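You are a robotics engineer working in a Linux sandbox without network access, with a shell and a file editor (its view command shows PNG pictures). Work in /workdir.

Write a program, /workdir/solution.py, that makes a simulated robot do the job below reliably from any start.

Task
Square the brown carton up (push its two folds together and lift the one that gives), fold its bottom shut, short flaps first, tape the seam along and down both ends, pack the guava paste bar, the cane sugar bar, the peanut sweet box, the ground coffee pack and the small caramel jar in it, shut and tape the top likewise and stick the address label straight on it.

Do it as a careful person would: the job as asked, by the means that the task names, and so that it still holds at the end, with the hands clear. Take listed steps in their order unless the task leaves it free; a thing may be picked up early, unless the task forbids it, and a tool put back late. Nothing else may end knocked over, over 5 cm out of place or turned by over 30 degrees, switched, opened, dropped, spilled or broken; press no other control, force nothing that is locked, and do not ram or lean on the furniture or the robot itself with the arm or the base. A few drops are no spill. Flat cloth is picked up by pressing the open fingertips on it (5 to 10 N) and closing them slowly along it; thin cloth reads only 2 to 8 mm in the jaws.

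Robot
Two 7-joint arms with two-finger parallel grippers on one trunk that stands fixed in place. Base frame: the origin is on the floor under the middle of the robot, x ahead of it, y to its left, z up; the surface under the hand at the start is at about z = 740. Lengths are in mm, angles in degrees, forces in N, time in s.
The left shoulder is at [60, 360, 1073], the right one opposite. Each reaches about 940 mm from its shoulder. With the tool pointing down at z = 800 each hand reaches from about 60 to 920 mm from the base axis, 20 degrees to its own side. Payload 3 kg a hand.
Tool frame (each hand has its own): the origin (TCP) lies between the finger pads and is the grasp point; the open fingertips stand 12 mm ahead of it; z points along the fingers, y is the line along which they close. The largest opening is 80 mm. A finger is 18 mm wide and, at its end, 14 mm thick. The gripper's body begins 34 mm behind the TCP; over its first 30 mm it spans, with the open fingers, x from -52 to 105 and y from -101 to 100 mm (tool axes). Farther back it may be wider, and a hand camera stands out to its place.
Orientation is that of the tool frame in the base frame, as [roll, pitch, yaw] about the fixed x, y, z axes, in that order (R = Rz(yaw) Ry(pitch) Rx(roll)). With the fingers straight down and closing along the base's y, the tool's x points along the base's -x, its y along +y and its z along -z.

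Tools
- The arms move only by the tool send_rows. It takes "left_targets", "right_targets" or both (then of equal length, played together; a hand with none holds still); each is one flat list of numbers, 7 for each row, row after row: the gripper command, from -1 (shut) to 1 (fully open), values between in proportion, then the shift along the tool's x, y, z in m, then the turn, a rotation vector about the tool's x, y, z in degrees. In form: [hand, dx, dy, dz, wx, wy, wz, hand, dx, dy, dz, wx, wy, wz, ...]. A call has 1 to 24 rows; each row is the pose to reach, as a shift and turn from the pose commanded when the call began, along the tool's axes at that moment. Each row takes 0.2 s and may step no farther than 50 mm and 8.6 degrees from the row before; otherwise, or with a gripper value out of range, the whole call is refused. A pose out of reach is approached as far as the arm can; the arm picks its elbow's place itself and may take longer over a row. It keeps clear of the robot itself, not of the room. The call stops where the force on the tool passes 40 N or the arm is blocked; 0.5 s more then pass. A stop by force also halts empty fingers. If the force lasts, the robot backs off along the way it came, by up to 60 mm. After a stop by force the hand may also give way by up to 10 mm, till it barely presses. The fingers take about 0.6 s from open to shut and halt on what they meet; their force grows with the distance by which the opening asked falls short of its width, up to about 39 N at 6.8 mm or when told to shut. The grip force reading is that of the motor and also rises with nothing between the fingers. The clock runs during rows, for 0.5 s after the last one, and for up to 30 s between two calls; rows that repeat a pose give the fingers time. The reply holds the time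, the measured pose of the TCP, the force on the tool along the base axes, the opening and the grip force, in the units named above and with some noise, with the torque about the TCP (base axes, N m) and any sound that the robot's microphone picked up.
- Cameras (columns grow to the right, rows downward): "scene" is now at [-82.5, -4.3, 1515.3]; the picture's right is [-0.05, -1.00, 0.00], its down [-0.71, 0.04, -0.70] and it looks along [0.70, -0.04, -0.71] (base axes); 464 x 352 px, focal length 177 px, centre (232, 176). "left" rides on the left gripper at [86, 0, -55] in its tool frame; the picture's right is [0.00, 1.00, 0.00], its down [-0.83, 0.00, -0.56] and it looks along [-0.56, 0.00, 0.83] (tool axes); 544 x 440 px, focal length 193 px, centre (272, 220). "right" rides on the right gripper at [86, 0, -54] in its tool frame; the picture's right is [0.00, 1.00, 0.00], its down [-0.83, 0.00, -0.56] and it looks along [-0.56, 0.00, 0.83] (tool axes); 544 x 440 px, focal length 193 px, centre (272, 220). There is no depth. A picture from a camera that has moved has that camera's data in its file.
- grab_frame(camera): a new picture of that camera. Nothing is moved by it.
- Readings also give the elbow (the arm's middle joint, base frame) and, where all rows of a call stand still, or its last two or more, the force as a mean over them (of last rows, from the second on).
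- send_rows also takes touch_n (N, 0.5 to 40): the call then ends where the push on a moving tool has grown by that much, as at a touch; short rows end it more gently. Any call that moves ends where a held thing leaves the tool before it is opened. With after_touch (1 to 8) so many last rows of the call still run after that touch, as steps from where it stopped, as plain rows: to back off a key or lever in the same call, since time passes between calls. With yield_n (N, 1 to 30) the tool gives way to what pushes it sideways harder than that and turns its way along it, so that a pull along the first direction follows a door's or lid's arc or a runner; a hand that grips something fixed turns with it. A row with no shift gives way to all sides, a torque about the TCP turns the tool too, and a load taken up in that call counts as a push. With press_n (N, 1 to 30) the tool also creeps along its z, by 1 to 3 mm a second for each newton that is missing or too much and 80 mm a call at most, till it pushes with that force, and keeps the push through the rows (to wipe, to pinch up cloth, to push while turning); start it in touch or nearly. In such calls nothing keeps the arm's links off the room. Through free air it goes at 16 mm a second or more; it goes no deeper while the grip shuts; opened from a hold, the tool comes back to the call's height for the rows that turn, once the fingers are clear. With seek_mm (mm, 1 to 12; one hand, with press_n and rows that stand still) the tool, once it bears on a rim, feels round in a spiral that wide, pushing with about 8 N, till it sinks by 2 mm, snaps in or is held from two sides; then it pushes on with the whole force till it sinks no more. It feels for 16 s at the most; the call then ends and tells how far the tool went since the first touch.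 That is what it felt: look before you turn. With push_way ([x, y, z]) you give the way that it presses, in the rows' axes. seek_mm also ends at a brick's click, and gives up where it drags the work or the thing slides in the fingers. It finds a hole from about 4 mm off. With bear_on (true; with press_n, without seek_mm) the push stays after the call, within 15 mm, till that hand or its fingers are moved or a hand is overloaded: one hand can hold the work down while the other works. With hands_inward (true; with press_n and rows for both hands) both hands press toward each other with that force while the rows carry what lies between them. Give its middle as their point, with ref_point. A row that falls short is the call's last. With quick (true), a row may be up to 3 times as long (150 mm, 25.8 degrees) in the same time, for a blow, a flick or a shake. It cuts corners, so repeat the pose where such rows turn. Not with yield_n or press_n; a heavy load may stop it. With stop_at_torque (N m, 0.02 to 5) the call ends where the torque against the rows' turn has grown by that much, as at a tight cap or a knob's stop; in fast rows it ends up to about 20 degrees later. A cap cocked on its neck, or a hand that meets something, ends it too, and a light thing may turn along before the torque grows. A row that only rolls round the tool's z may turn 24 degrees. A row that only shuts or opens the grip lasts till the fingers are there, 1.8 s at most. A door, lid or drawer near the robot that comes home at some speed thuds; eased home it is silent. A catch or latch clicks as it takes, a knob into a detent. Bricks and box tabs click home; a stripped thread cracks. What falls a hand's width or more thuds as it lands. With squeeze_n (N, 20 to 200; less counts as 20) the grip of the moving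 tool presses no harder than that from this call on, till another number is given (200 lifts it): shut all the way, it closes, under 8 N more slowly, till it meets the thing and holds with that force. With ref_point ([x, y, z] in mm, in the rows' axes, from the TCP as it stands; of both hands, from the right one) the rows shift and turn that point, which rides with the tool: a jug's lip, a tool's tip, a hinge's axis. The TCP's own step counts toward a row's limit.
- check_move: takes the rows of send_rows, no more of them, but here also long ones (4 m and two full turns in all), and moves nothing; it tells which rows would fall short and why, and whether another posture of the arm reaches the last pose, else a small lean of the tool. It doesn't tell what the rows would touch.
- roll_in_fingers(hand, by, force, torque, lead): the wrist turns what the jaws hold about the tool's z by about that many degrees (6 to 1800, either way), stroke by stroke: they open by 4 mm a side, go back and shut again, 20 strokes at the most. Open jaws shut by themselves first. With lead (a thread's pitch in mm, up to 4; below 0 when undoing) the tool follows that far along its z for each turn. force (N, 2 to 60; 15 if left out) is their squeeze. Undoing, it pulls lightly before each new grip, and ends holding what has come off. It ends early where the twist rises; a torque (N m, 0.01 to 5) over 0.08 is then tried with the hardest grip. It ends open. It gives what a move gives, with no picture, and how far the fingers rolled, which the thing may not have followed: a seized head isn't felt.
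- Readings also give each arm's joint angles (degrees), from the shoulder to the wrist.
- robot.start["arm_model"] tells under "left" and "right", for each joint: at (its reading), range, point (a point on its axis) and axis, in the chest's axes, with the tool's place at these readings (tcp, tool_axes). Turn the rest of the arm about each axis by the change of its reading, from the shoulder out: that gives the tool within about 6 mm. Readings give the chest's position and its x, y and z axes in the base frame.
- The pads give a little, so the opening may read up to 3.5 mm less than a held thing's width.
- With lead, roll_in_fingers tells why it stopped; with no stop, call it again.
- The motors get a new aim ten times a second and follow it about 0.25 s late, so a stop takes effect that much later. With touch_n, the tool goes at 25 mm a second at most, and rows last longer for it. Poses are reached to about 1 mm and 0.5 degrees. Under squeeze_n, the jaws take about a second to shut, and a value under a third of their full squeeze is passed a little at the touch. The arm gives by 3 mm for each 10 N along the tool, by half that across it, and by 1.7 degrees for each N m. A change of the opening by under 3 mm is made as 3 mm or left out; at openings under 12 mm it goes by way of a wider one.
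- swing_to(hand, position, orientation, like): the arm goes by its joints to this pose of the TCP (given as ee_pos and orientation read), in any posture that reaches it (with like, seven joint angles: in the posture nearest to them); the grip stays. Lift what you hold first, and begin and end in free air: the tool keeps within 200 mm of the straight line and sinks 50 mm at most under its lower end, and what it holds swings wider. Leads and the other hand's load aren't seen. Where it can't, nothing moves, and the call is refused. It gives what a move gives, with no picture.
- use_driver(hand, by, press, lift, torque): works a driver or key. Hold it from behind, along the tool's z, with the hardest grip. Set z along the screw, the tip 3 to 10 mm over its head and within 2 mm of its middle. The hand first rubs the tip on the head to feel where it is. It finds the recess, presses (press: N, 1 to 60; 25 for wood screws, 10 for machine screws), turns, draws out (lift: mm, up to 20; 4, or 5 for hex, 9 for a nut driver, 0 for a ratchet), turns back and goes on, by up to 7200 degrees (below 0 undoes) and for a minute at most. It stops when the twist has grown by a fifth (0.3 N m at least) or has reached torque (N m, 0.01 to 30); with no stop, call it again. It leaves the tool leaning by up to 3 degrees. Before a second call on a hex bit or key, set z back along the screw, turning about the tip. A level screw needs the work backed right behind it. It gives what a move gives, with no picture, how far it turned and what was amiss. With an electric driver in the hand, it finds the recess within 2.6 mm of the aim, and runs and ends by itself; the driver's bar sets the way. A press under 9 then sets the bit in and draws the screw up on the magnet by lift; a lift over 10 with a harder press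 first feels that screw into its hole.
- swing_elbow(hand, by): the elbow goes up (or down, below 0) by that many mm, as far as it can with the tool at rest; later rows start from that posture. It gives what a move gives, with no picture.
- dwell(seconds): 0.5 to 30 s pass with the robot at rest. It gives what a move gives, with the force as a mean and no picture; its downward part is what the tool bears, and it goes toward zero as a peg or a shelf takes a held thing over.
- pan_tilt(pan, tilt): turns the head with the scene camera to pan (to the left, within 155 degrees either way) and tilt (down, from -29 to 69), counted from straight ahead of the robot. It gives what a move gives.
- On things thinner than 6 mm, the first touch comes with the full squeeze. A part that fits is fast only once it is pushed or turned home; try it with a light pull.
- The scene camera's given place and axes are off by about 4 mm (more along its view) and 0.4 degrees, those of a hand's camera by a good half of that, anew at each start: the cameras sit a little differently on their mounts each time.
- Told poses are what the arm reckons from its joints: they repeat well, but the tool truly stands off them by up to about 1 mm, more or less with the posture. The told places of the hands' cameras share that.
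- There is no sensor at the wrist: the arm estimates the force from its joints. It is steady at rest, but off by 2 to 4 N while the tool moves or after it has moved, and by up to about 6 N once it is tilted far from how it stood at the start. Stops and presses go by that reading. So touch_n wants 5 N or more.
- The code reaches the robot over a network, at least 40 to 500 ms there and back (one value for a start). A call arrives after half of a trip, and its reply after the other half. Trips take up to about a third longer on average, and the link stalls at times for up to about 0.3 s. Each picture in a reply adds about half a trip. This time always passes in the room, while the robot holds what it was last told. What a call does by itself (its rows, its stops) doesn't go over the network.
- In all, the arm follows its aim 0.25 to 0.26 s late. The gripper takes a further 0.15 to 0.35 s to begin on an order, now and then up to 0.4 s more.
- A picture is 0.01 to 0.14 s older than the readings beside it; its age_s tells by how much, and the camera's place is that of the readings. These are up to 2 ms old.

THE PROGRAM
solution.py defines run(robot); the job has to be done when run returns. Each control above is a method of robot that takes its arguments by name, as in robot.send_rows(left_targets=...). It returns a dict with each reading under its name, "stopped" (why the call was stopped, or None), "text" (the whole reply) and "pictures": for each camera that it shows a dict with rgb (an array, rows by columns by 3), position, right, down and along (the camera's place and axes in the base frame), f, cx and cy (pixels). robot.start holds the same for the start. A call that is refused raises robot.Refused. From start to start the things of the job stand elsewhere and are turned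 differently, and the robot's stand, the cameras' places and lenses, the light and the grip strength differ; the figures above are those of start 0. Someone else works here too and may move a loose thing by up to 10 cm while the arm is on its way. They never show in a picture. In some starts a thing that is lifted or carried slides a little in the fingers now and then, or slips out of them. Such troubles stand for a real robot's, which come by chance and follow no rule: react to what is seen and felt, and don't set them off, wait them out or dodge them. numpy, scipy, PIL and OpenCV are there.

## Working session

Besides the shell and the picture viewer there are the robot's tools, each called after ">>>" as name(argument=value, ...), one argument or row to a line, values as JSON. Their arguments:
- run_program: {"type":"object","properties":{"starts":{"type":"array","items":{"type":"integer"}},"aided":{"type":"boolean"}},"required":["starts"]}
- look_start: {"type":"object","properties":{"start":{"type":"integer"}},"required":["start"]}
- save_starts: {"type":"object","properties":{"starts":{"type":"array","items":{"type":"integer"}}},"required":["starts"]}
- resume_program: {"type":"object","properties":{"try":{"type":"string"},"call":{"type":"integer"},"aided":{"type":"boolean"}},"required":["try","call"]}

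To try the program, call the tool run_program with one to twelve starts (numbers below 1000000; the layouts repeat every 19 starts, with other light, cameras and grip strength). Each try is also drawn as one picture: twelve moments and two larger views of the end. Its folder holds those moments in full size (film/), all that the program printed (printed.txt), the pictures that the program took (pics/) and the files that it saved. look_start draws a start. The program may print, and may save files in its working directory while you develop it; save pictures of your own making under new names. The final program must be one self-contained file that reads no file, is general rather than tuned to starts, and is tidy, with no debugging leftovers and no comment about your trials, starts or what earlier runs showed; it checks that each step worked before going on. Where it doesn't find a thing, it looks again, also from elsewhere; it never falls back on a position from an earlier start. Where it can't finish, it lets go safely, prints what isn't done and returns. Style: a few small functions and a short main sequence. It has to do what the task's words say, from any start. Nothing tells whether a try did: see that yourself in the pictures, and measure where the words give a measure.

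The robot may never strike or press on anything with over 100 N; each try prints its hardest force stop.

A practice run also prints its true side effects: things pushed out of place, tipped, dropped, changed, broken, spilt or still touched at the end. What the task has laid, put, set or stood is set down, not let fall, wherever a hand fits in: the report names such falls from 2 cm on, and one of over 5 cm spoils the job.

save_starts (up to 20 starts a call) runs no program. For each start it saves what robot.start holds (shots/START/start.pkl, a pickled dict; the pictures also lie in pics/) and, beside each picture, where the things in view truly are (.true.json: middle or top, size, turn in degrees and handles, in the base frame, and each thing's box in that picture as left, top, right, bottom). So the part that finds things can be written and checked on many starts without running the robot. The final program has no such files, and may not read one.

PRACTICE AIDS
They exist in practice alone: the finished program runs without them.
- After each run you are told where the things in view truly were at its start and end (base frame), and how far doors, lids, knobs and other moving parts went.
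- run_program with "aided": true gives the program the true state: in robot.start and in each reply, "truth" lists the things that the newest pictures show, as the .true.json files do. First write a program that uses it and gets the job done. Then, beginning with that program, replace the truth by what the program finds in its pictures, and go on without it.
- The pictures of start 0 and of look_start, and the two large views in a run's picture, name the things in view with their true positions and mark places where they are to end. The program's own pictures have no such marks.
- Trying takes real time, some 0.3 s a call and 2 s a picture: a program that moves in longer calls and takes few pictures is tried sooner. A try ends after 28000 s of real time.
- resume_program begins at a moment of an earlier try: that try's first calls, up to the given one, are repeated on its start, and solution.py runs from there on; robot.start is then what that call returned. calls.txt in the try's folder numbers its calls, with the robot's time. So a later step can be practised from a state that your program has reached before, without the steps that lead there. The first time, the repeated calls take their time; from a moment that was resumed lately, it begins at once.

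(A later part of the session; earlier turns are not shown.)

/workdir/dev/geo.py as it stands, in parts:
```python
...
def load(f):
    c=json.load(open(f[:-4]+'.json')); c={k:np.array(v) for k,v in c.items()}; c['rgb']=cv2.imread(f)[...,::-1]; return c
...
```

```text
truly, at the start (base frame, mm): brown carton middle [652.0, 232.0, 742.0], turned -78.0 degrees; guava paste bar middle [625.0, 439.0, 756.0], turned -43.0 degrees; brown carton inside top [609.0, 223.0, 828.0], turned -78.0 degrees; cane sugar bar middle [886.0, 426.0, 754.0], turned 6.0 degrees; peanut sweet box middle [636.0, 630.0, 757.0], turned -101.0 degrees; ground coffee pack middle [807.0, 594.0, 759.0], turned -158.0 degrees; small caramel jar middle [554.0, 548.0, 770.0], turned 88.0 degrees; address label middle [765.0, -436.0, 815.0], turned -51.0 degrees; brown carton back bottom flap middle [596.0, 47.0, 752.0], turned to 0.0 degrees (shut 90.0, open 0.0); brown carton back wall middle [687.0, 66.0, 752.0], turned to 178.0 degrees (shut 90.0, open 0.0); brown carton front bottom flap middle [561.0, 213.0, 742.0], turned to 0.0 degrees (shut 90.0, open 0.0); red tape gun middle [714.0, -205.0, 769.0], turned 12.0 degrees; brown carton back top flap middle [779.0, 85.0, 752.0], turned to 0.0 degrees (shut 90.0, open 0.0); brown carton left bottom flap middle [557.0, 248.0, 749.0], turned to 0.0 degrees (shut 90.0, open 0.0); brown carton left wall middle [645.0, 267.0, 749.0], turned to 2.0 degrees (shut 90.0, open 0.0); brown carton front top flap middle [744.0, 252.0, 742.0], turned to 0.0 degrees (shut 90.0, open 0.0)
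truly, at the end (base frame, mm): brown carton middle [574.0, -31.0, 792.0], turned 140.0 degrees; address label middle [598.0, 6.0, 845.0], turned -130.0 degrees; brown carton right top flap middle [569.0, 89.0, 839.0], turned to 89.8 degrees (shut 90.0, open 0.0); brown carton back top flap middle [654.0, 72.0, 843.0], turned to 90.0 degrees (shut 90.0, open 0.0); label feeder middle [785.0, -419.0, 777.0], turned -51.0 degrees; red tape gun middle [719.0, -211.0, 769.0], turned -1.0 degrees; brown carton right wall middle [535.0, 116.0, 792.0], turned to 87.8 degrees (shut 90.0, open 0.0); brown carton back wall middle [682.0, 105.0, 792.0], turned to 92.2 degrees (shut 90.0, open 0.0); brown carton left top flap middle [687.0, -15.0, 839.0], turned to 89.8 degrees (shut 90.0, open 0.0); brown carton front top flap middle [602.0, 2.0, 843.0], turned to 90.1 degrees (shut 90.0, open 0.0); brown carton left wall middle [720.0, -42.0, 792.0], turned to 87.8 degrees (shut 90.0, open 0.0)
truly, parts that move: brown carton back bottom flap turns from 90 (shut) to 0 (open) degrees: 0 at the start, -90.3 to 90.3 on the way, 90 at the end; brown carton back wall turns from 90 (shut) to 0 (open) degrees: 178 at the start, 45 to 178 on the way, 92.2 at the end; brown carton front bottom flap turns from 90 (shut) to 0 (open) degrees: 0 at the start, -112.2 to 90.3 on the way, 90 at the end; brown carton back top flap turns from 90 (shut) to 0 (open) degrees: 0 at the start, -108.5 to 90.3 on the way, 90 at the end; brown carton left bottom flap turns from 90 (shut) to 0 (open) degrees: 0 at the start, 0 to 127.6 on the way, 89.7 at the end; brown carton left wall turns from 90 (shut) to 0 (open) degrees: 2 at the start, 2 to 135 on the way, 87.8 at the end; brown carton front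 top flap turns from 90 (shut) to 0 (open) degrees: 0 at the start, -89.6 to 90.3 on the way, 90.1 at the end; brown carton left top flap turns from 90 (shut) to 0 (open) degrees: 0 at the start, -100.2 to 124 on the way, 89.8 at the end

start 244: the program ran to its end; ended at 1241 s after 551 calls; force stops 0; side effects: none; picture: runs/183_start244/film.png
truly, at the start (base frame, mm): brown carton middle [683.0, 55.0, 742.0], turned -86.0 degrees; guava paste bar middle [630.0, 424.0, 756.0], turned 46.0 degrees; brown carton inside top [639.0, 52.0, 828.0], turned -86.0 degrees; cane sugar bar middle [720.0, 303.0, 754.0], turned -178.0 degrees; peanut sweet box middle [870.0, 240.0, 757.0], turned 106.0 degrees; ground coffee pack middle [594.0, 288.0, 759.0], turned -52.0 degrees; small caramel jar middle [847.0, 346.0, 770.0], turned 140.0 degrees; address label middle [715.0, -531.0, 815.0], turned -100.0 degrees; brown carton back bottom flap middle [602.0, -121.0, 752.0], turned to 0.0 degrees (shut 90.0, open 0.0); brown carton back wall middle [695.0, -115.0, 752.0], turned to 178.0 degrees (shut 90.0, open 0.0); brown carton front bottom flap middle [590.0, 48.0, 742.0], turned to 0.0 degrees (shut 90.0, open 0.0); brown carton left bottom flap middle [591.0, 83.0, 749.0], turned to 0.0 degrees (shut 90.0, open 0.0); brown carton back top flap middle [789.0, -108.0, 752.0], turned to 0.0 degrees (shut 90.0, open 0.0); brown carton left wall middle [681.0, 90.0, 749.0], turned to 2.0 degrees (shut 90.0, open 0.0); brown carton front top flap middle [777.0, 62.0, 742.0], turned to 0.0 degrees (shut 90.0, open 0.0); brown carton left top flap middle [770.0, 96.0, 749.0], turned to 0.0 degrees (shut 90.0, open 0.0)
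truly, at the end (base frame, mm): brown carton middle [562.0, -81.0, 792.0], turned 137.0 degrees; address label middle [599.0, -48.0, 845.0], turned -133.0 degrees; brown carton left top flap middle [679.0, -71.0, 839.0], turned to 89.9 degrees (shut 90.0, open 0.0); red tape gun middle [765.0, -388.0, 769.0], turned 1.0 degrees; brown carton front top flap middle [591.0, -49.0, 843.0], turned to 90.1 degrees (shut 90.0, open 0.0); brown carton left wall middle [710.0, -100.0, 792.0], turned to 89.9 degrees (shut 90.0, open 0.0); brown carton right top flap middle [564.0, 36.0, 839.0], turned to 89.9 degrees (shut 90.0, open 0.0); label feeder middle [741.0, -535.0, 777.0], turned -100.0 degrees; brown carton back top flap middle [651.0, 15.0, 843.0], turned to 90.0 degrees (shut 90.0, open 0.0); brown carton right wall middle [532.0, 66.0, 792.0], turned to 89.9 degrees (shut 90.0, open 0.0); brown carton back wall middle [680.0, 46.0, 792.0], turned to 90.1 degrees (shut 90.0, open 0.0)
truly, parts that move: brown carton back bottom flap turns from 90 (shut) to 0 (open) degrees: 0 at the start, -90.1 to 90.5 on the way, 90 at the end; brown carton back wall turns from 90 (shut) to 0 (open) degrees: 178 at the start, 45 to 178 on the way, 90.1 at the end; brown carton front bottom flap turns from 90 (shut) to 0 (open) degrees: 0 at the start, -107.2 to 90.3 on the way, 90 at the end; brown carton left bottom flap turns from 90 (shut) to 0 (open) degrees: 0 at the start, 0 to 125.5 on the way, 89.7 at the end; brown carton back top flap turns from 90 (shut) to 0 (open) degrees: 0 at the start, -112.4 to 90.3 on the way, 90 at the end; brown carton left wall turns from 90 (shut) to 0 (open) degrees: 2 at the start, 2 to 135 on the way, 89.9 at the end; brown carton front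 top flap turns from 90 (shut) to 0 (open) degrees: 0 at the start, -89.6 to 90.4 on the way, 90.1 at the end; brown carton left top flap turns from 90 (shut) to 0 (open) degrees: 0 at the start, -100.8 to 124.8 on the way, 89.9 at the end
Trouble at 'pack the guava paste bar': it slipped out of the fingers
Trouble at 'tape the top': it slipped out of the fingers

start 245: the program ran to its end; ended at 1052 s after 532 calls; force stops 0; side effects: none; picture: runs/183_start245/film.png
truly, at the start (base frame, mm): brown carton middle [710.0, 75.0, 742.0], turned -90.0 degrees; guava paste bar middle [888.0, 256.0, 756.0], turned 135.0 degrees; brown carton inside top [665.0, 75.0, 828.0], turned -90.0 degrees; cane sugar bar middle [648.0, 271.0, 754.0], turned -12.0 degrees; peanut sweet box middle [821.0, 438.0, 757.0], turned -116.0 degrees; ground coffee pack middle [712.0, 410.0, 759.0], turned -14.0 degrees; small caramel jar middle [658.0, 490.0, 770.0], turned -168.0 degrees; address label middle [695.0, -485.0, 815.0], turned -90.0 degrees; brown carton back bottom flap middle [616.0, -95.0, 752.0], turned to 0.0 degrees (shut 90.0, open 0.0); brown carton back wall middle [710.0, -95.0, 752.0], turned to 178.0 degrees (shut 90.0, open 0.0); brown carton back top flap middle [804.0, -95.0, 752.0], turned to 0.0 degrees (shut 90.0, open 0.0); red tape gun middle [724.0, -316.0, 769.0], turned 2.0 degrees; brown carton front bottom flap middle [616.0, 75.0, 742.0], turned to 0.0 degrees (shut 90.0, open 0.0); brown carton left bottom flap middle [620.0, 110.0, 749.0], turned to 0.0 degrees (shut 90.0, open 0.0); brown carton left wall middle [710.0, 110.0, 749.0], turned to 2.0 degrees (shut 90.0, open 0.0); brown carton front top flap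 middle [804.0, 75.0, 742.0], turned to 0.0 degrees (shut 90.0, open 0.0)
truly, at the end (base frame, mm): brown carton middle [567.0, -92.0, 792.0], turned 138.0 degrees; address label middle [594.0, -52.0, 845.0], turned -132.0 degrees; red tape gun middle [724.0, -315.0, 769.0], turned 2.0 degrees; brown carton left top flap middle [681.0, -79.0, 839.0], turned to 89.9 degrees (shut 90.0, open 0.0); label feeder middle [721.0, -485.0, 777.0], turned -90.0 degrees; brown carton front top flap middle [596.0, -60.0, 843.0], turned to 90.1 degrees (shut 90.0, open 0.0); brown carton left wall middle [714.0, -107.0, 792.0], turned to 87.8 degrees (shut 90.0, open 0.0); brown carton right top flap middle [566.0, 28.0, 839.0], turned to 89.9 degrees (shut 90.0, open 0.0); brown carton back top flap middle [650.0, 9.0, 843.0], turned to 90.0 degrees (shut 90.0, open 0.0); brown carton right wall middle [533.0, 56.0, 792.0], turned to 87.8 degrees (shut 90.0, open 0.0); brown carton back wall middle [679.0, 41.0, 792.0], turned to 92.2 degrees (shut 90.0, open 0.0)
truly, parts that move: brown carton back bottom flap turns from 90 (shut) to 0 (open) degrees: 0 at the start, -91.6 to 90.3 on the way, 90 at the end; brown carton back wall turns from 90 (shut) to 0 (open) degrees: 178 at the start, 45 to 178 on the way, 92.2 at the end; brown carton back top flap turns from 90 (shut) to 0 (open) degrees: 0 at the start, -109.9 to 90.3 on the way, 90 at the end; brown carton front bottom flap turns from 90 (shut) to 0 (open) degrees: 0 at the start, -109.1 to 90.3 on the way, 90 at the end; brown carton left bottom flap turns from 90 (shut) to 0 (open) degrees: 0 at the start, 0 to 127.8 on the way, 89.7 at the end; brown carton left wall turns from 90 (shut) to 0 (open) degrees: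 2 at the start, 2 to 135 on the way, 87.8 at the end; brown carton front top flap turns from 90 (shut) to 0 (open) degrees: 0 at the start, -90 to 90.4 on the way, 90.1 at the end; brown carton left top flap turns from 90 (shut) to 0 (open) degrees: 0 at the start, -101.5 to 127.3 on the way, 89.9 at the end

start 246: the program ran to its end; ended at 1155 s after 533 calls; force stops 0; side effects: none; picture: runs/183_start246/film.png
truly, at the start (base frame, mm): brown carton middle [663.0, 72.0, 742.0], turned -87.0 degrees; guava paste bar middle [610.0, 280.0, 756.0], turned -88.0 degrees; brown carton inside top [619.0, 70.0, 828.0], turned -87.0 degrees; cane sugar bar middle [705.0, 280.0, 754.0], turned -88.0 degrees; peanut sweet box middle [867.0, 281.0, 757.0], turned 126.0 degrees; ground coffee pack middle [736.0, 390.0, 759.0], turned 148.0 degrees; small caramel jar middle [571.0, 403.0, 770.0], turned -113.0 degrees; address label middle [695.0, -485.0, 815.0], turned -90.0 degrees; brown carton back bottom flap middle [577.0, -102.0, 752.0], turned to 0.0 degrees (shut 90.0, open 0.0); brown carton back wall middle [671.0, -98.0, 752.0], turned to 178.0 degrees (shut 90.0, open 0.0); red tape gun middle [724.0, -316.0, 769.0], turned 2.0 degrees; brown carton back top flap middle [765.0, -93.0, 752.0], turned to 0.0 degrees (shut 90.0, open 0.0); brown carton left bottom flap middle [572.0, 103.0, 749.0], turned to 0.0 degrees (shut 90.0, open 0.0); brown carton front bottom flap middle [570.0, 68.0, 742.0], turned to 0.0 degrees (shut 90.0, open 0.0); brown carton left wall middle [662.0, 107.0, 749.0], turned to 2.0 degrees (shut 90.0, open 0.0); brown carton front top flap middle [757.0, 76.0, 742.0], turned to 0.0 degrees (shut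 90.0, open 0.0)
truly, at the end (base frame, mm): brown carton middle [564.0, -90.0, 792.0], turned 134.0 degrees; address label middle [596.0, -57.0, 845.0], turned -135.0 degrees; red tape gun middle [724.0, -315.0, 769.0], turned 2.0 degrees; brown carton left top flap middle [679.0, -86.0, 839.0], turned to 89.9 degrees (shut 90.0, open 0.0); label feeder middle [721.0, -485.0, 777.0], turned -90.0 degrees; brown carton front top flap middle [595.0, -60.0, 843.0], turned to 90.1 degrees (shut 90.0, open 0.0); brown carton left wall middle [710.0, -116.0, 792.0], turned to 88.5 degrees (shut 90.0, open 0.0); brown carton right top flap middle [571.0, 29.0, 839.0], turned to 89.9 degrees (shut 90.0, open 0.0); brown carton back top flap middle [655.0, 3.0, 843.0], turned to 90.0 degrees (shut 90.0, open 0.0); brown carton right wall middle [540.0, 59.0, 792.0], turned to 88.5 degrees (shut 90.0, open 0.0); brown carton back wall middle [686.0, 34.0, 792.0], turned to 91.5 degrees (shut 90.0, open 0.0)
truly, parts that move: brown carton back bottom flap turns from 90 (shut) to 0 (open) degrees: 0 at the start, -89.9 to 90.3 on the way, 90 at the end; brown carton back wall turns from 90 (shut) to 0 (open) degrees: 178 at the start, 45 to 178 on the way, 91.5 at the end; brown carton back top flap turns from 90 (shut) to 0 (open) degrees: 0 at the start, -109.8 to 90.3 on the way, 90 at the end; brown carton left bottom flap turns from 90 (shut) to 0 (open) degrees: 0 at the start, 0 to 127.6 on the way, 89.7 at the end; brown carton front bottom flap turns from 90 (shut) to 0 (open) degrees: 0 at the start, -110 to 90.3 on the way, 90 at the end; brown carton left wall turns from 90 (shut) to 0 (open) degrees: 2 at the start, 2 to 135 on the way, 88.5 at the end; brown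 carton front top flap turns from 90 (shut) to 0 (open) degrees: 0 at the start, -89.7 to 90.3 on the way, 90.1 at the end; brown carton left top flap turns from 90 (shut) to 0 (open) degrees: 0 at the start, -100.3 to 126 on the way, 89.9 at the end
Trouble at 'pack the small caramel jar': the fingers have missed

start 247: the program ran to its end; ended at 992 s after 503 calls; force stops 0; side effects: none; picture: runs/183_start247/film.png
truly, at the start (base frame, mm): brown carton middle [710.0, 75.0, 742.0], turned -90.0 degrees; guava paste bar middle [575.0, 258.0, 756.0], turned -54.0 degrees; brown carton inside top [665.0, 75.0, 828.0], turned -90.0 degrees; cane sugar bar middle [755.0, 309.0, 754.0], turned -83.0 degrees; peanut sweet box middle [847.0, 295.0, 757.0], turned 52.0 degrees; ground coffee pack middle [794.0, 488.0, 759.0], turned 75.0 degrees; small caramel jar middle [665.0, 386.0, 770.0], turned -84.0 degrees; address label middle [695.0, -485.0, 815.0], turned -90.0 degrees; brown carton back bottom flap middle [616.0, -95.0, 752.0], turned to 0.0 degrees (shut 90.0, open 0.0); brown carton front bottom flap middle [616.0, 75.0, 742.0], turned to 0.0 degrees (shut 90.0, open 0.0); brown carton left bottom flap middle [620.0, 110.0, 749.0], turned to 0.0 degrees (shut 90.0, open 0.0); brown carton back wall middle [710.0, -95.0, 752.0], turned to 178.0 degrees (shut 90.0, open 0.0); brown carton left wall middle [710.0, 110.0, 749.0], turned to 2.0 degrees (shut 90.0, open 0.0); brown carton back top flap middle [804.0, -95.0, 752.0], turned to 0.0 degrees (shut 90.0, open 0.0); brown carton left top flap middle [800.0, 110.0, 749.0], turned to 0.0 degrees (shut 90.0, open 0.0); red tape gun middle [724.0, -316.0, 769.0], turned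 2.0 degrees
truly, at the end (base frame, mm): brown carton middle [575.0, -90.0, 792.0], turned 134.0 degrees; address label middle [611.0, -57.0, 845.0], turned -136.0 degrees; red tape gun middle [722.0, -320.0, 769.0], turned 1.0 degrees; brown carton left top flap middle [689.0, -86.0, 839.0], turned to 89.9 degrees (shut 90.0, open 0.0); label feeder middle [721.0, -485.0, 777.0], turned -90.0 degrees; brown carton front top flap middle [606.0, -60.0, 843.0], turned to 90.1 degrees (shut 90.0, open 0.0); brown carton left wall middle [720.0, -116.0, 792.0], turned to 87.9 degrees (shut 90.0, open 0.0); brown carton right top flap middle [583.0, 30.0, 839.0], turned to 89.9 degrees (shut 90.0, open 0.0); brown carton right wall middle [552.0, 61.0, 792.0], turned to 87.9 degrees (shut 90.0, open 0.0); brown carton back top flap middle [665.0, 4.0, 843.0], turned to 90.0 degrees (shut 90.0, open 0.0); brown carton back wall middle [697.0, 34.0, 792.0], turned to 92.1 degrees (shut 90.0, open 0.0)
truly, parts that move: brown carton back bottom flap turns from 90 (shut) to 0 (open) degrees: 0 at the start, -90.2 to 90.3 on the way, 90 at the end; brown carton front bottom flap turns from 90 (shut) to 0 (open) degrees: 0 at the start, -108.8 to 90.3 on the way, 90 at the end; brown carton left bottom flap turns from 90 (shut) to 0 (open) degrees: 0 at the start, 0 to 125.4 on the way, 89.7 at the end; brown carton back wall turns from 90 (shut) to 0 (open) degrees: 178 at the start, 45 to 178 on the way, 92.1 at the end; brown carton left wall turns from 90 (shut) to 0 (open) degrees: 2 at the start, 2 to 135 on the way, 87.9 at the end; brown carton back top flap turns from 90 (shut) to 0 (open) degrees: 0 at the start, -109.4 to 90.3 on the way, 90 at the end; brown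 carton left top flap turns from 90 (shut) to 0 (open) degrees: 0 at the start, -100.4 to 129.1 on the way, 89.9 at the end; brown carton front top flap turns from 90 (shut) to 0 (open) degrees: 0 at the start, -89.9 to 90.3 on the way, 90.1 at the end

start 248: the program ran to its end; ended at 950 s after 485 calls; force stops 0; side effects: none; picture: runs/183_start248/film.png
truly, at the start (base frame, mm): brown carton middle [677.0, 43.0, 742.0], turned -84.0 degrees; guava paste bar middle [700.0, 299.0, 756.0], turned 13.0 degrees; brown carton inside top [632.0, 38.0, 828.0], turned -84.0 degrees; cane sugar bar middle [581.0, 307.0, 754.0], turned 30.0 degrees; peanut sweet box middle [703.0, 540.0, 757.0], turned 98.0 degrees; ground coffee pack middle [857.0, 242.0, 759.0], turned 94.0 degrees; small caramel jar middle [581.0, 513.0, 770.0], turned -90.0 degrees; address label middle [728.0, -510.0, 815.0], turned -105.0 degrees; brown carton back bottom flap middle [600.0, -136.0, 752.0], turned to 0.0 degrees (shut 90.0, open 0.0); brown carton back wall middle [694.0, -127.0, 752.0], turned to 178.0 degrees (shut 90.0, open 0.0); brown carton front bottom flap middle [583.0, 33.0, 742.0], turned to 0.0 degrees (shut 90.0, open 0.0); brown carton left bottom flap middle [584.0, 69.0, 749.0], turned to 0.0 degrees (shut 90.0, open 0.0); brown carton left wall middle [673.0, 77.0, 749.0], turned to 2.0 degrees (shut 90.0, open 0.0); brown carton back top flap middle [787.0, -117.0, 752.0], turned to 0.0 degrees (shut 90.0, open 0.0); brown carton left top flap middle [763.0, 86.0, 749.0], turned to 0.0 degrees (shut 90.0, open 0.0); red tape gun middle [803.0, -305.0, 769.0], turned -5.0 degrees
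truly, at the end (base frame, mm): brown carton middle [563.0, -88.0, 792.0], turned 134.0 degrees; address label middle [592.0, -54.0, 845.0], turned -136.0 degrees; brown carton left top flap middle [680.0, -84.0, 839.0], turned to 89.9 degrees (shut 90.0, open 0.0); brown carton front top flap middle [594.0, -58.0, 843.0], turned to 90.1 degrees (shut 90.0, open 0.0); brown carton left wall middle [710.0, -115.0, 792.0], turned to 89.9 degrees (shut 90.0, open 0.0); red tape gun middle [804.0, -306.0, 769.0], turned -6.0 degrees; label feeder middle [754.0, -517.0, 777.0], turned -105.0 degrees; brown carton right top flap middle [571.0, 29.0, 839.0], turned to 89.9 degrees (shut 90.0, open 0.0); brown carton right wall middle [541.0, 60.0, 792.0], turned to 89.9 degrees (shut 90.0, open 0.0); brown carton back top flap middle [657.0, 3.0, 843.0], turned to 90.0 degrees (shut 90.0, open 0.0); brown carton back wall middle [688.0, 33.0, 792.0], turned to 90.1 degrees (shut 90.0, open 0.0)
truly, parts that move: brown carton back bottom flap turns from 90 (shut) to 0 (open) degrees: 0 at the start, -89.3 to 90.3 on the way, 90 at the end; brown carton back wall turns from 90 (shut) to 0 (open) degrees: 178 at the start, 45 to 178 on the way, 90.1 at the end; brown carton front bottom flap turns from 90 (shut) to 0 (open) degrees: 0 at the start, -108.2 to 90.3 on the way, 90 at the end; brown carton left bottom flap turns from 90 (shut) to 0 (open) degrees: 0 at the start, 0 to 123.2 on the way, 89.7 at the end; brown carton left wall turns from 90 (shut) to 0 (open) degrees: 2 at the start, 2 to 135 on the way, 89.9 at the end; brown carton back top flap turns from 90 (shut) to 0 (open) degrees: 0 at the start, -108.5 to 90.3 on the way, 90 at the end; brown carton left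 top flap turns from 90 (shut) to 0 (open) degrees: 0 at the start, -99.7 to 126.6 on the way, 89.9 at the end; brown carton front top flap turns from 90 (shut) to 0 (open) degrees: 0 at the start, -89.5 to 90.3 on the way, 90.1 at the end

start 249: the program ran to its end; ended at 1274 s after 566 calls; force stops 0; side effects: none; picture: runs/183_start249/film.png
truly, at the start (base frame, mm): brown carton middle [710.0, -25.0, 742.0], turned -90.0 degrees; guava paste bar middle [610.0, 180.0, 756.0], turned -88.0 degrees; brown carton inside top [665.0, -25.0, 828.0], turned -90.0 degrees; cane sugar bar middle [729.0, 157.0, 754.0], turned 79.0 degrees; peanut sweet box middle [841.0, 340.0, 757.0], turned -168.0 degrees; ground coffee pack middle [698.0, 369.0, 759.0], turned -10.0 degrees; small caramel jar middle [868.0, 136.0, 770.0], turned -170.0 degrees; address label middle [695.0, -585.0, 815.0], turned -90.0 degrees; brown carton back bottom flap middle [616.0, -195.0, 752.0], turned to 0.0 degrees (shut 90.0, open 0.0); brown carton front bottom flap middle [616.0, -25.0, 742.0], turned to 0.0 degrees (shut 90.0, open 0.0); brown carton left bottom flap middle [620.0, 10.0, 749.0], turned to 0.0 degrees (shut 90.0, open 0.0); brown carton back wall middle [710.0, -195.0, 752.0], turned to 178.0 degrees (shut 90.0, open 0.0); brown carton left wall middle [710.0, 10.0, 749.0], turned to 2.0 degrees (shut 90.0, open 0.0); brown carton left top flap middle [800.0, 10.0, 749.0], turned to 0.0 degrees (shut 90.0, open 0.0); brown carton back top flap middle [804.0, -195.0, 752.0], turned to 0.0 degrees (shut 90.0, open 0.0)
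truly, at the end (base frame, mm): brown carton middle [560.0, -82.0, 792.0], turned 136.0 degrees; address label middle [594.0, -49.0, 845.0], turned -134.0 degrees; red tape gun middle [724.0, -417.0, 769.0], turned 2.0 degrees; brown carton left top flap middle [677.0, -75.0, 839.0], turned to 89.9 degrees (shut 90.0, open 0.0); brown carton front top flap middle [590.0, -51.0, 843.0], turned to 90.1 degrees (shut 90.0, open 0.0); brown carton left wall middle [708.0, -104.0, 792.0], turned to 89.6 degrees (shut 90.0, open 0.0); brown carton right top flap middle [564.0, 35.0, 839.0], turned to 89.9 degrees (shut 90.0, open 0.0); brown carton back top flap middle [650.0, 12.0, 843.0], turned to 90.0 degrees (shut 90.0, open 0.0); brown carton right wall middle [533.0, 65.0, 792.0], turned to 89.6 degrees (shut 90.0, open 0.0); brown carton back wall middle [680.0, 43.0, 792.0], turned to 90.4 degrees (shut 90.0, open 0.0); label feeder middle [721.0, -585.0, 777.0], turned -90.0 degrees
truly, parts that move: brown carton back bottom flap turns from 90 (shut) to 0 (open) degrees: 0 at the start, -89.3 to 90.3 on the way, 90 at the end; brown carton front bottom flap turns from 90 (shut) to 0 (open) degrees: 0 at the start, -108.1 to 90.3 on the way, 90 at the end; brown carton left bottom flap turns from 90 (shut) to 0 (open) degrees: 0 at the start, 0 to 124.2 on the way, 89.7 at the end; brown carton back wall turns from 90 (shut) to 0 (open) degrees: 178 at the start, 45 to 178 on the way, 90.4 at the end; brown carton left wall turns from 90 (shut) to 0 (open) degrees: 2 at the start, 2 to 135 on the way, 89.6 at the end; brown carton left top flap turns from 90 (shut) to 0 (open) degrees: 0 at the start, -99.6 to 125.4 on the way, 89.9 at the end; brown carton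 back top flap turns from 90 (shut) to 0 (open) degrees: 0 at the start, -108.7 to 90.3 on the way, 90 at the end; brown carton front top flap turns from 90 (shut) to 0 (open) degrees: 0 at the start, -88.7 to 90.3 on the way, 90.1 at the end
Trouble at 'make room': the fingers have missed
Trouble at 'make room': it slipped out of the fingers

start 250: the program ran to its end; ended at 1339 s after 560 calls; force stops 0; side effects: none; picture: runs/183_start250/film.png
truly, at the start (base frame, mm): guava paste bar middle [640.0, 247.0, 756.0], turned 70.0 degrees; brown carton inside top [665.0, 25.0, 828.0], turned -90.0 degrees; cane sugar bar middle [889.0, 184.0, 754.0], turned 103.0 degrees; peanut sweet box middle [727.0, 263.0, 757.0], turned 109.0 degrees; ground coffee pack middle [784.0, 404.0, 759.0], turned -85.0 degrees; small caramel jar middle [615.0, 386.0, 770.0], turned -27.0 degrees; address label middle [695.0, -535.0, 815.0], turned -90.0 degrees; brown carton back bottom flap middle [616.0, -145.0, 752.0], turned to 0.0 degrees (shut 90.0, open 0.0); brown carton back wall middle [710.0, -145.0, 752.0], turned to 178.0 degrees (shut 90.0, open 0.0); brown carton front bottom flap middle [616.0, 25.0, 742.0], turned to 0.0 degrees (shut 90.0, open 0.0); brown carton left bottom flap middle [620.0, 60.0, 749.0], turned to 0.0 degrees (shut 90.0, open 0.0); brown carton back top flap middle [804.0, -145.0, 752.0], turned to 0.0 degrees (shut 90.0, open 0.0); brown carton left wall middle [710.0, 60.0, 749.0], turned to 2.0 degrees (shut 90.0, open 0.0); brown carton front top flap middle [804.0, 25.0, 742.0], turned to 0.0 degrees (shut 90.0, open 0.0); brown carton left top flap middle [800.0, 60.0, 749.0], turned to 0.0 degrees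 (shut 90.0, open 0.0); red tape gun middle [724.0, -366.0, 769.0], turned 2.0 degrees
truly, at the end (base frame, mm): brown carton middle [572.0, -94.0, 792.0], turned 137.0 degrees; address label middle [600.0, -62.0, 845.0], turned -133.0 degrees; red tape gun middle [723.0, -367.0, 769.0], turned 3.0 degrees; brown carton left top flap middle [687.0, -85.0, 839.0], turned to 89.9 degrees (shut 90.0, open 0.0); brown carton front top flap middle [602.0, -63.0, 843.0], turned to 90.1 degrees (shut 90.0, open 0.0); brown carton left wall middle [719.0, -113.0, 792.0], turned to 88.5 degrees (shut 90.0, open 0.0); label feeder middle [721.0, -535.0, 777.0], turned -90.0 degrees; brown carton right top flap middle [574.0, 25.0, 839.0], turned to 89.9 degrees (shut 90.0, open 0.0); brown carton back top flap middle [658.0, 4.0, 843.0], turned to 90.0 degrees (shut 90.0, open 0.0); brown carton right wall middle [542.0, 54.0, 792.0], turned to 88.5 degrees (shut 90.0, open 0.0); brown carton back wall middle [688.0, 35.0, 792.0], turned to 91.5 degrees (shut 90.0, open 0.0)
truly, parts that move: brown carton back bottom flap turns from 90 (shut) to 0 (open) degrees: 0 at the start, -91.6 to 90.3 on the way, 90 at the end; brown carton back wall turns from 90 (shut) to 0 (open) degrees: 178 at the start, 45 to 178 on the way, 91.5 at the end; brown carton front bottom flap turns from 90 (shut) to 0 (open) degrees: 0 at the start, -111.9 to 90.3 on the way, 90 at the end; brown carton left bottom flap turns from 90 (shut) to 0 (open) degrees: 0 at the start, 0 to 128 on the way, 89.7 at the end; brown carton back top flap turns from 90 (shut) to 0 (open) degrees: 0 at the start, -108.9 to 90.3 on the way, 90 at the end; brown carton left wall turns from 90 (shut) to 0 (open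) degrees: 2 at the start, 2 to 135 on the way, 88.5 at the end; brown carton front top flap turns from 90 (shut) to 0 (open) degrees: 0 at the start, -89.6 to 90.3 on the way, 90.1 at the end; brown carton left top flap turns from 90 (shut) to 0 (open) degrees: 0 at the start, -101.8 to 125.7 on the way, 89.9 at the end
Trouble at 'pack the ground coffee pack': it slipped out of the fingers

start 251: the program ran to its end; ended at 1124 s after 496 calls; force stops 0; side effects: none; picture: runs/183_start251/film.png
truly, at the start (base frame, mm): guava paste bar middle [705.0, 369.0, 756.0], turned -170.0 degrees; brown carton inside top [665.0, 175.0, 828.0], turned -90.0 degrees; cane sugar bar middle [699.0, 594.0, 754.0], turned -83.0 degrees; peanut sweet box middle [860.0, 403.0, 757.0], turned -34.0 degrees; ground coffee pack middle [831.0, 554.0, 759.0], turned 152.0 degrees; small caramel jar middle [570.0, 477.0, 770.0], turned -170.0 degrees; address label middle [695.0, -385.0, 815.0], turned -90.0 degrees; brown carton back bottom flap middle [616.0, 5.0, 752.0], turned to 0.0 degrees (shut 90.0, open 0.0); brown carton back wall middle [710.0, 5.0, 752.0], turned to 178.0 degrees (shut 90.0, open 0.0); brown carton back top flap middle [804.0, 5.0, 752.0], turned to 0.0 degrees (shut 90.0, open 0.0); brown carton front bottom flap middle [616.0, 175.0, 742.0], turned to 0.0 degrees (shut 90.0, open 0.0); red tape gun middle [724.0, -216.0, 769.0], turned 2.0 degrees; brown carton left bottom flap middle [620.0, 210.0, 749.0], turned to 0.0 degrees (shut 90.0, open 0.0); brown carton left wall middle [710.0, 210.0, 749.0], turned to 2.0 degrees (shut 90.0, open 0.0); brown carton front top flap middle [804.0, 175.0, 742.0], turned to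 0.0 degrees (shut 90.0, open 0.0); brown carton left top flap middle [800.0, 210.0, 749.0], turned to 0.0 degrees (shut 90.0, open 0.0)
truly, at the end (base frame, mm): brown carton middle [574.0, -2.0, 792.0], turned 140.0 degrees; address label middle [608.0, 40.0, 845.0], turned -129.0 degrees; brown carton right top flap middle [568.0, 118.0, 839.0], turned to 89.8 degrees (shut 90.0, open 0.0); label feeder middle [721.0, -385.0, 777.0], turned -90.0 degrees; brown carton back top flap middle [653.0, 102.0, 843.0], turned to 90.0 degrees (shut 90.0, open 0.0); brown carton right wall middle [534.0, 144.0, 792.0], turned to 87.8 degrees (shut 90.0, open 0.0); brown carton back wall middle [681.0, 135.0, 792.0], turned to 92.2 degrees (shut 90.0, open 0.0); red tape gun middle [723.0, -215.0, 769.0], turned 2.0 degrees; brown carton front top flap middle [602.0, 31.0, 843.0], turned to 90.1 degrees (shut 90.0, open 0.0); brown carton left top flap middle [687.0, 15.0, 839.0], turned to 89.8 degrees (shut 90.0, open 0.0)
truly, parts that move: brown carton back bottom flap turns from 90 (shut) to 0 (open) degrees: 0 at the start, -89.7 to 90.3 on the way, 90 at the end; brown carton back wall turns from 90 (shut) to 0 (open) degrees: 178 at the start, 45 to 178 on the way, 92.2 at the end; brown carton back top flap turns from 90 (shut) to 0 (open) degrees: 0 at the start, -109 to 90.3 on the way, 90 at the end; brown carton front bottom flap turns from 90 (shut) to 0 (open) degrees: 0 at the start, -109.2 to 90.3 on the way, 90 at the end; brown carton left bottom flap turns from 90 (shut) to 0 (open) degrees: 0 at the start, 0 to 124.1 on the way, 89.7 at the end; brown carton left wall turns from 90 (shut) to 0 (open) degrees: 2 at the start, 2 to 135 on the way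, 87.8 at the end; brown carton front top flap turns from 90 (shut) to 0 (open) degrees: 0 at the start, -90 to 90.3 on the way, 90.1 at the end; brown carton left top flap turns from 90 (shut) to 0 (open) degrees: 0 at the start, -99.9 to 124.9 on the way, 89.8 at the end
```

```bash
cd /workdir/dev; cat ver.py; ./ver.py 183 0 6 && cp /tmp/v.png /tmp/v1.png; ./ver.py 183 6 12 && cp /tmp/v.png /tmp/v2.png
```

```text
#!/usr/bin/env python3
"ver.py RUN [first last] -> /tmp/v.png: per start bottom ends, contents, top ends, label"
import sys,glob,json,cv2,numpy as np
rows=[]; ds=sorted(glob.glob(f'/workdir/runs/{sys.argv[1]}_start*'))
if len(sys.argv)>2: ds=ds[int(sys.argv[2]):int(sys.argv[3])]
for d in ds:
    fs=sorted((f for f in glob.glob(d+'/pics/*.png') if 'scene' not in f),key=lambda f:int(f.split('/')[-1].split('_')[0]))
    C=[json.load(open(f[:-4]+'.json')) for f in fs]
    def last(test,before=None):
        k=[i for i,(f,c) in enumerate(zip(fs,C)) if test(f,np.array(c['position']),np.array(c['along'])) and (before is None or i<before)]
        return k[-1] if k else None
    def end(h,z): return last(lambda f,p,a: h in f and abs(p[2]-z)<9 and abs(a[0])>.25 and abs(a[1])>.25 and a[0]*a[1]<0 and (a[0]>0)==(h=='left') and abs(p[1])<260)
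    b=[end('left',1074),end('right',1074)]; t=[end('left',990),end('right',990)]
    hov=last(lambda f,p,a:'left' in f and p[2]<1005 and p[1]>90,t[0])
    lab=last(lambda f,p,a:'right' in f and 1015<p[2]<1060 and abs(p[1])<200)
    ims=[]
    for k,crop in zip(b+[None if hov is None else hov+1]+t+[lab],((40,300,110,430),)*2+((60,290,130,413),)+((40,300,110,430),)*2+((20,280,110,430),)):
        im=np.zeros((220,270,3),np.uint8) if k is None or k>=len(fs) else cv2.resize(cv2.imread(fs[k])[crop[0]:crop[1],crop[2]:crop[3]],(270,220),interpolation=cv2.INTER_AREA)
        ims.append(im)
    r=np.hstack(ims); cv2.putText(r,d.split('start')[1],(4,18),0,.6,(255,255,255),2); rows.append(r)
cv2.imwrite('/tmp/v.png',np.vstack(rows))
```

View /tmp/v1.png

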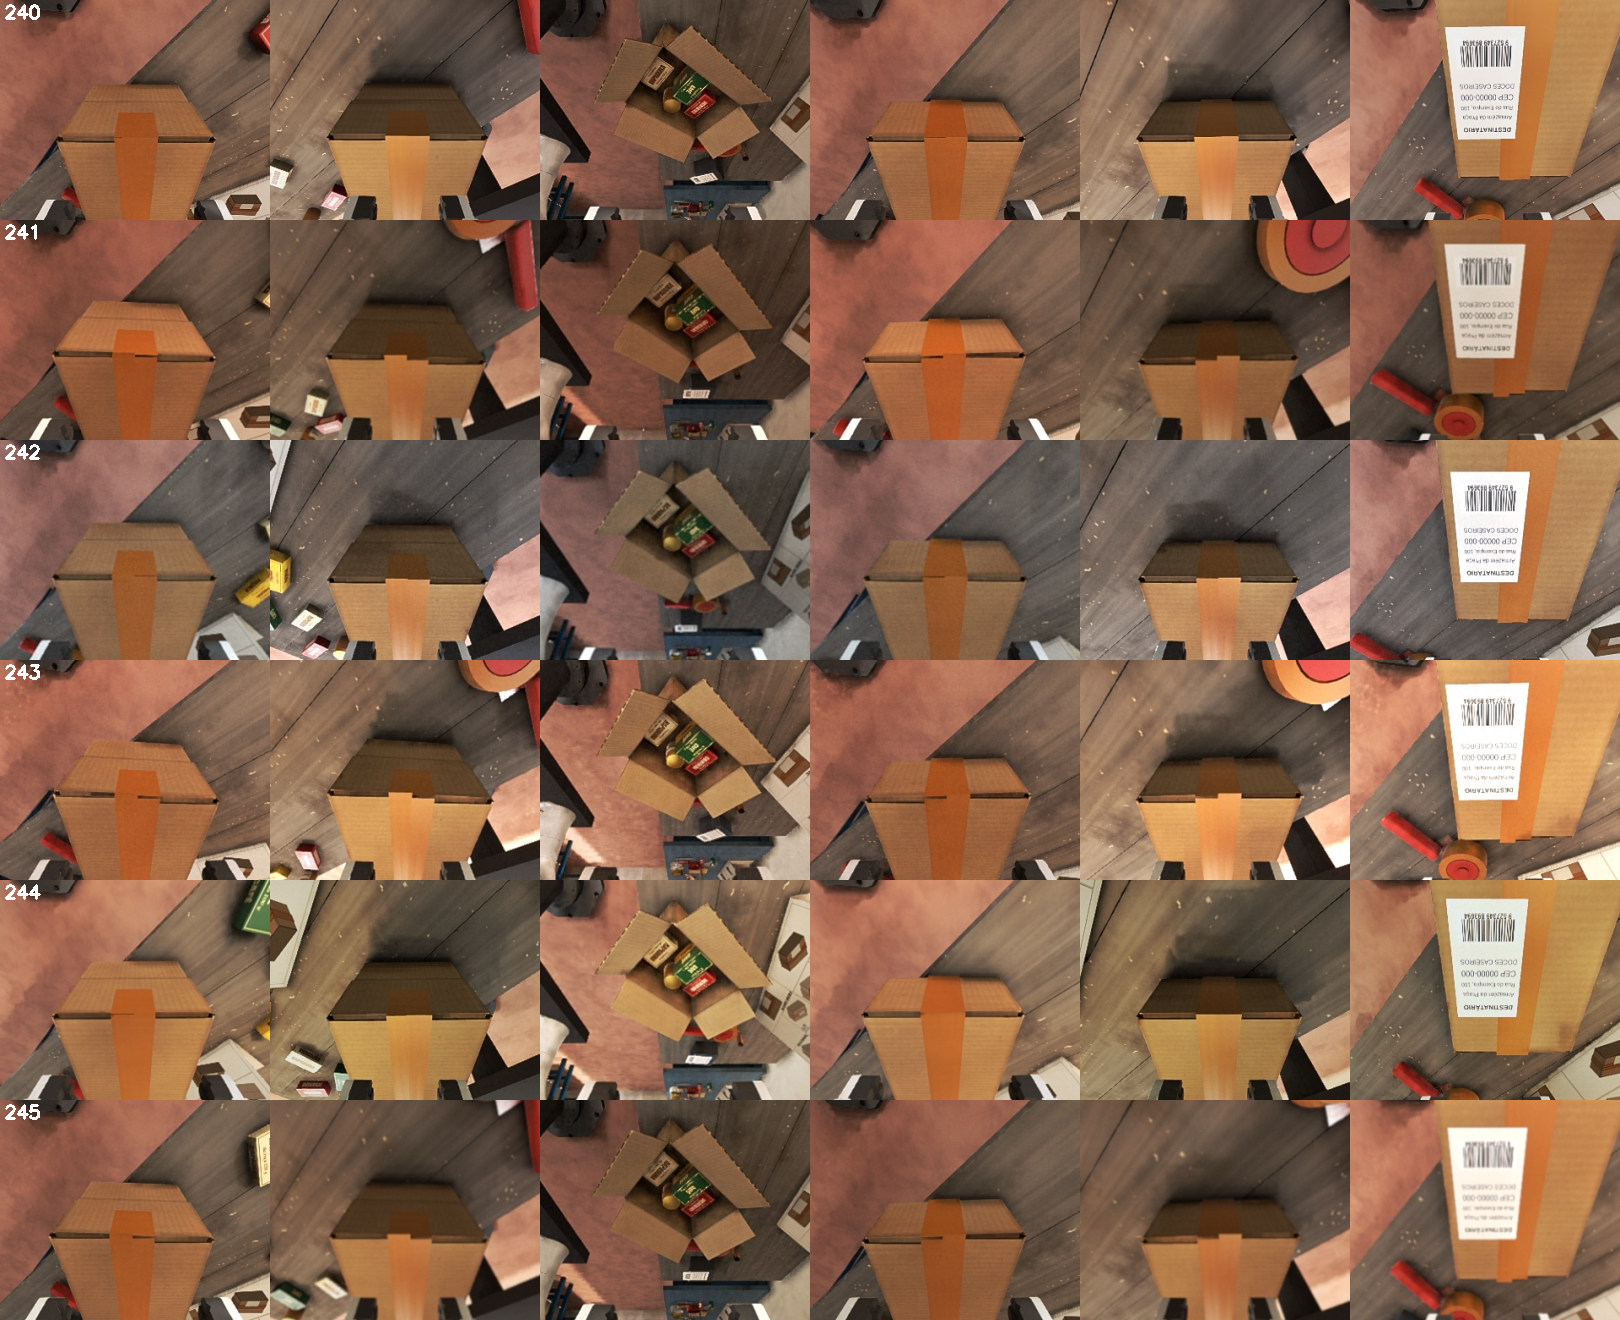

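View /tmp/v2.png

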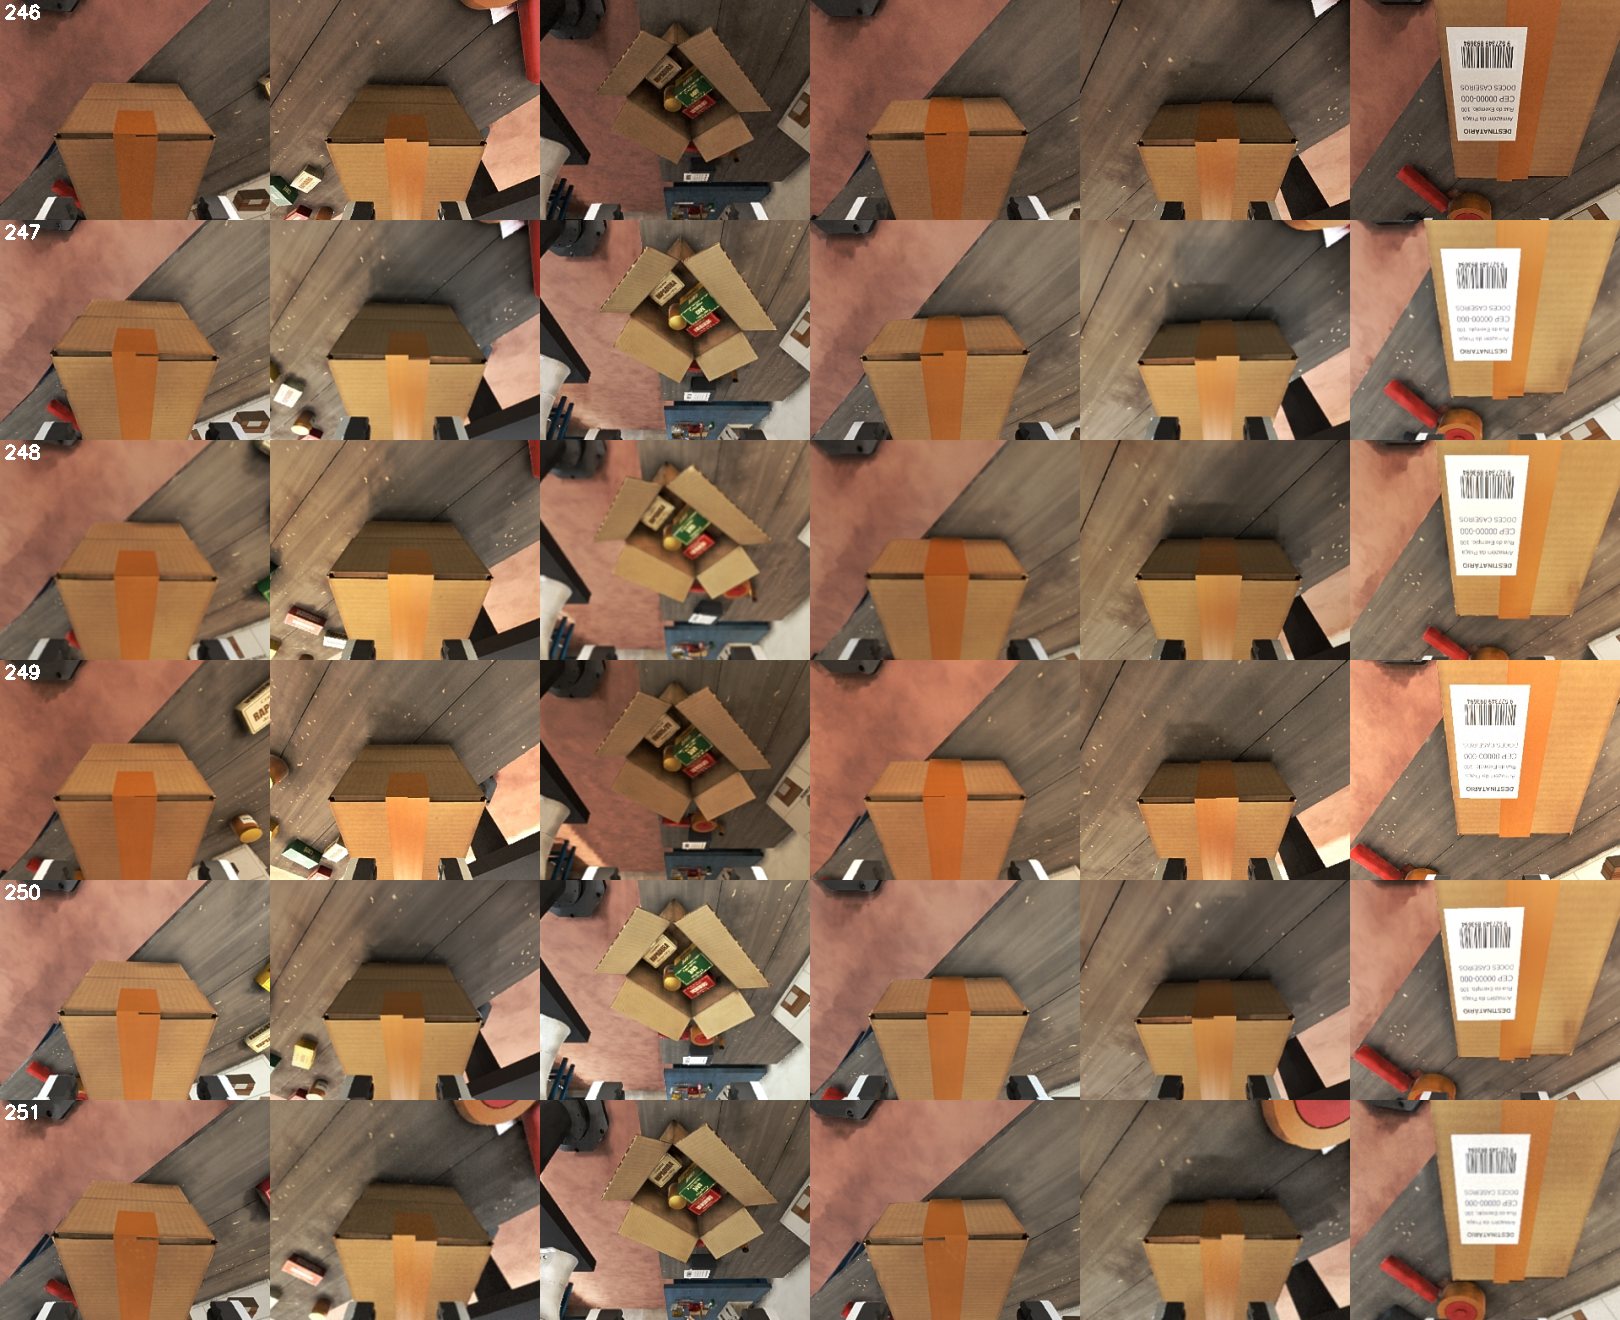

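```bash
cd /workdir/dev; cat > /tmp/pea.py <<'E'
import sys,glob,json,cv2,numpy as np
run=sys.argv[1]; rows=[]
for d in sorted(glob.glob(f'/workdir/runs/{run}_start*')):
    fs=sorted((f for f in glob.glob(d+'/pics/*.png') if 'scene' not in f),key=lambda f:int(f.split('/')[-1].split('_')[0]))
    C=[json.load(open(f[:-4]+'.json')) for f in fs]
    pos=[np.array(c['position']) for c in C]; al=[np.array(c['along']) for c in C]
    t0=[i for i,f in enumerate(fs) if 'left' in f and abs(pos[i][2]-990)<9 and abs(al[i][0])>.25 and abs(al[i][1])>.25 and al[i][0]*al[i][1]<0 and al[i][0]>0 and abs(pos[i][1])<260][-1]
    hov=[i for i in range(t0) if 'left' in fs[i] and pos[i][2]<1005 and pos[i][1]>90]
    meas=[h+1 for h in hov if h+1<len(fs) and 'left' in fs[h+1] and pos[h+1][2]>1150]
    ims=[cv2.resize(cv2.imread(fs[k])[100:260,192:352],(200,200),interpolation=cv2.INTER_CUBIC) for k in meas[-4:]]
    r=np.hstack(ims); cv2.putText(r,d.split('start')[1],(4,18),0,.6,(255,255,255),2); rows.append(r)
if len(rows)%2: rows.append(np.zeros_like(rows[0]))
h=len(rows)//2
cv2.imwrite('/tmp/a.png',np.hstack([np.vstack(rows[:h]),np.vstack(rows[h:])]))
E
python /tmp/pea.py 183; cmp <(cat /workdir/solution.py) <(cat /workdir/runs/183_start240/solution.py 2>/dev/null) && echo same; ls /workdir/runs/183_start240
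```

```text
same
calls.txt
film
film.png
pics
printed.txt
solution.py
```

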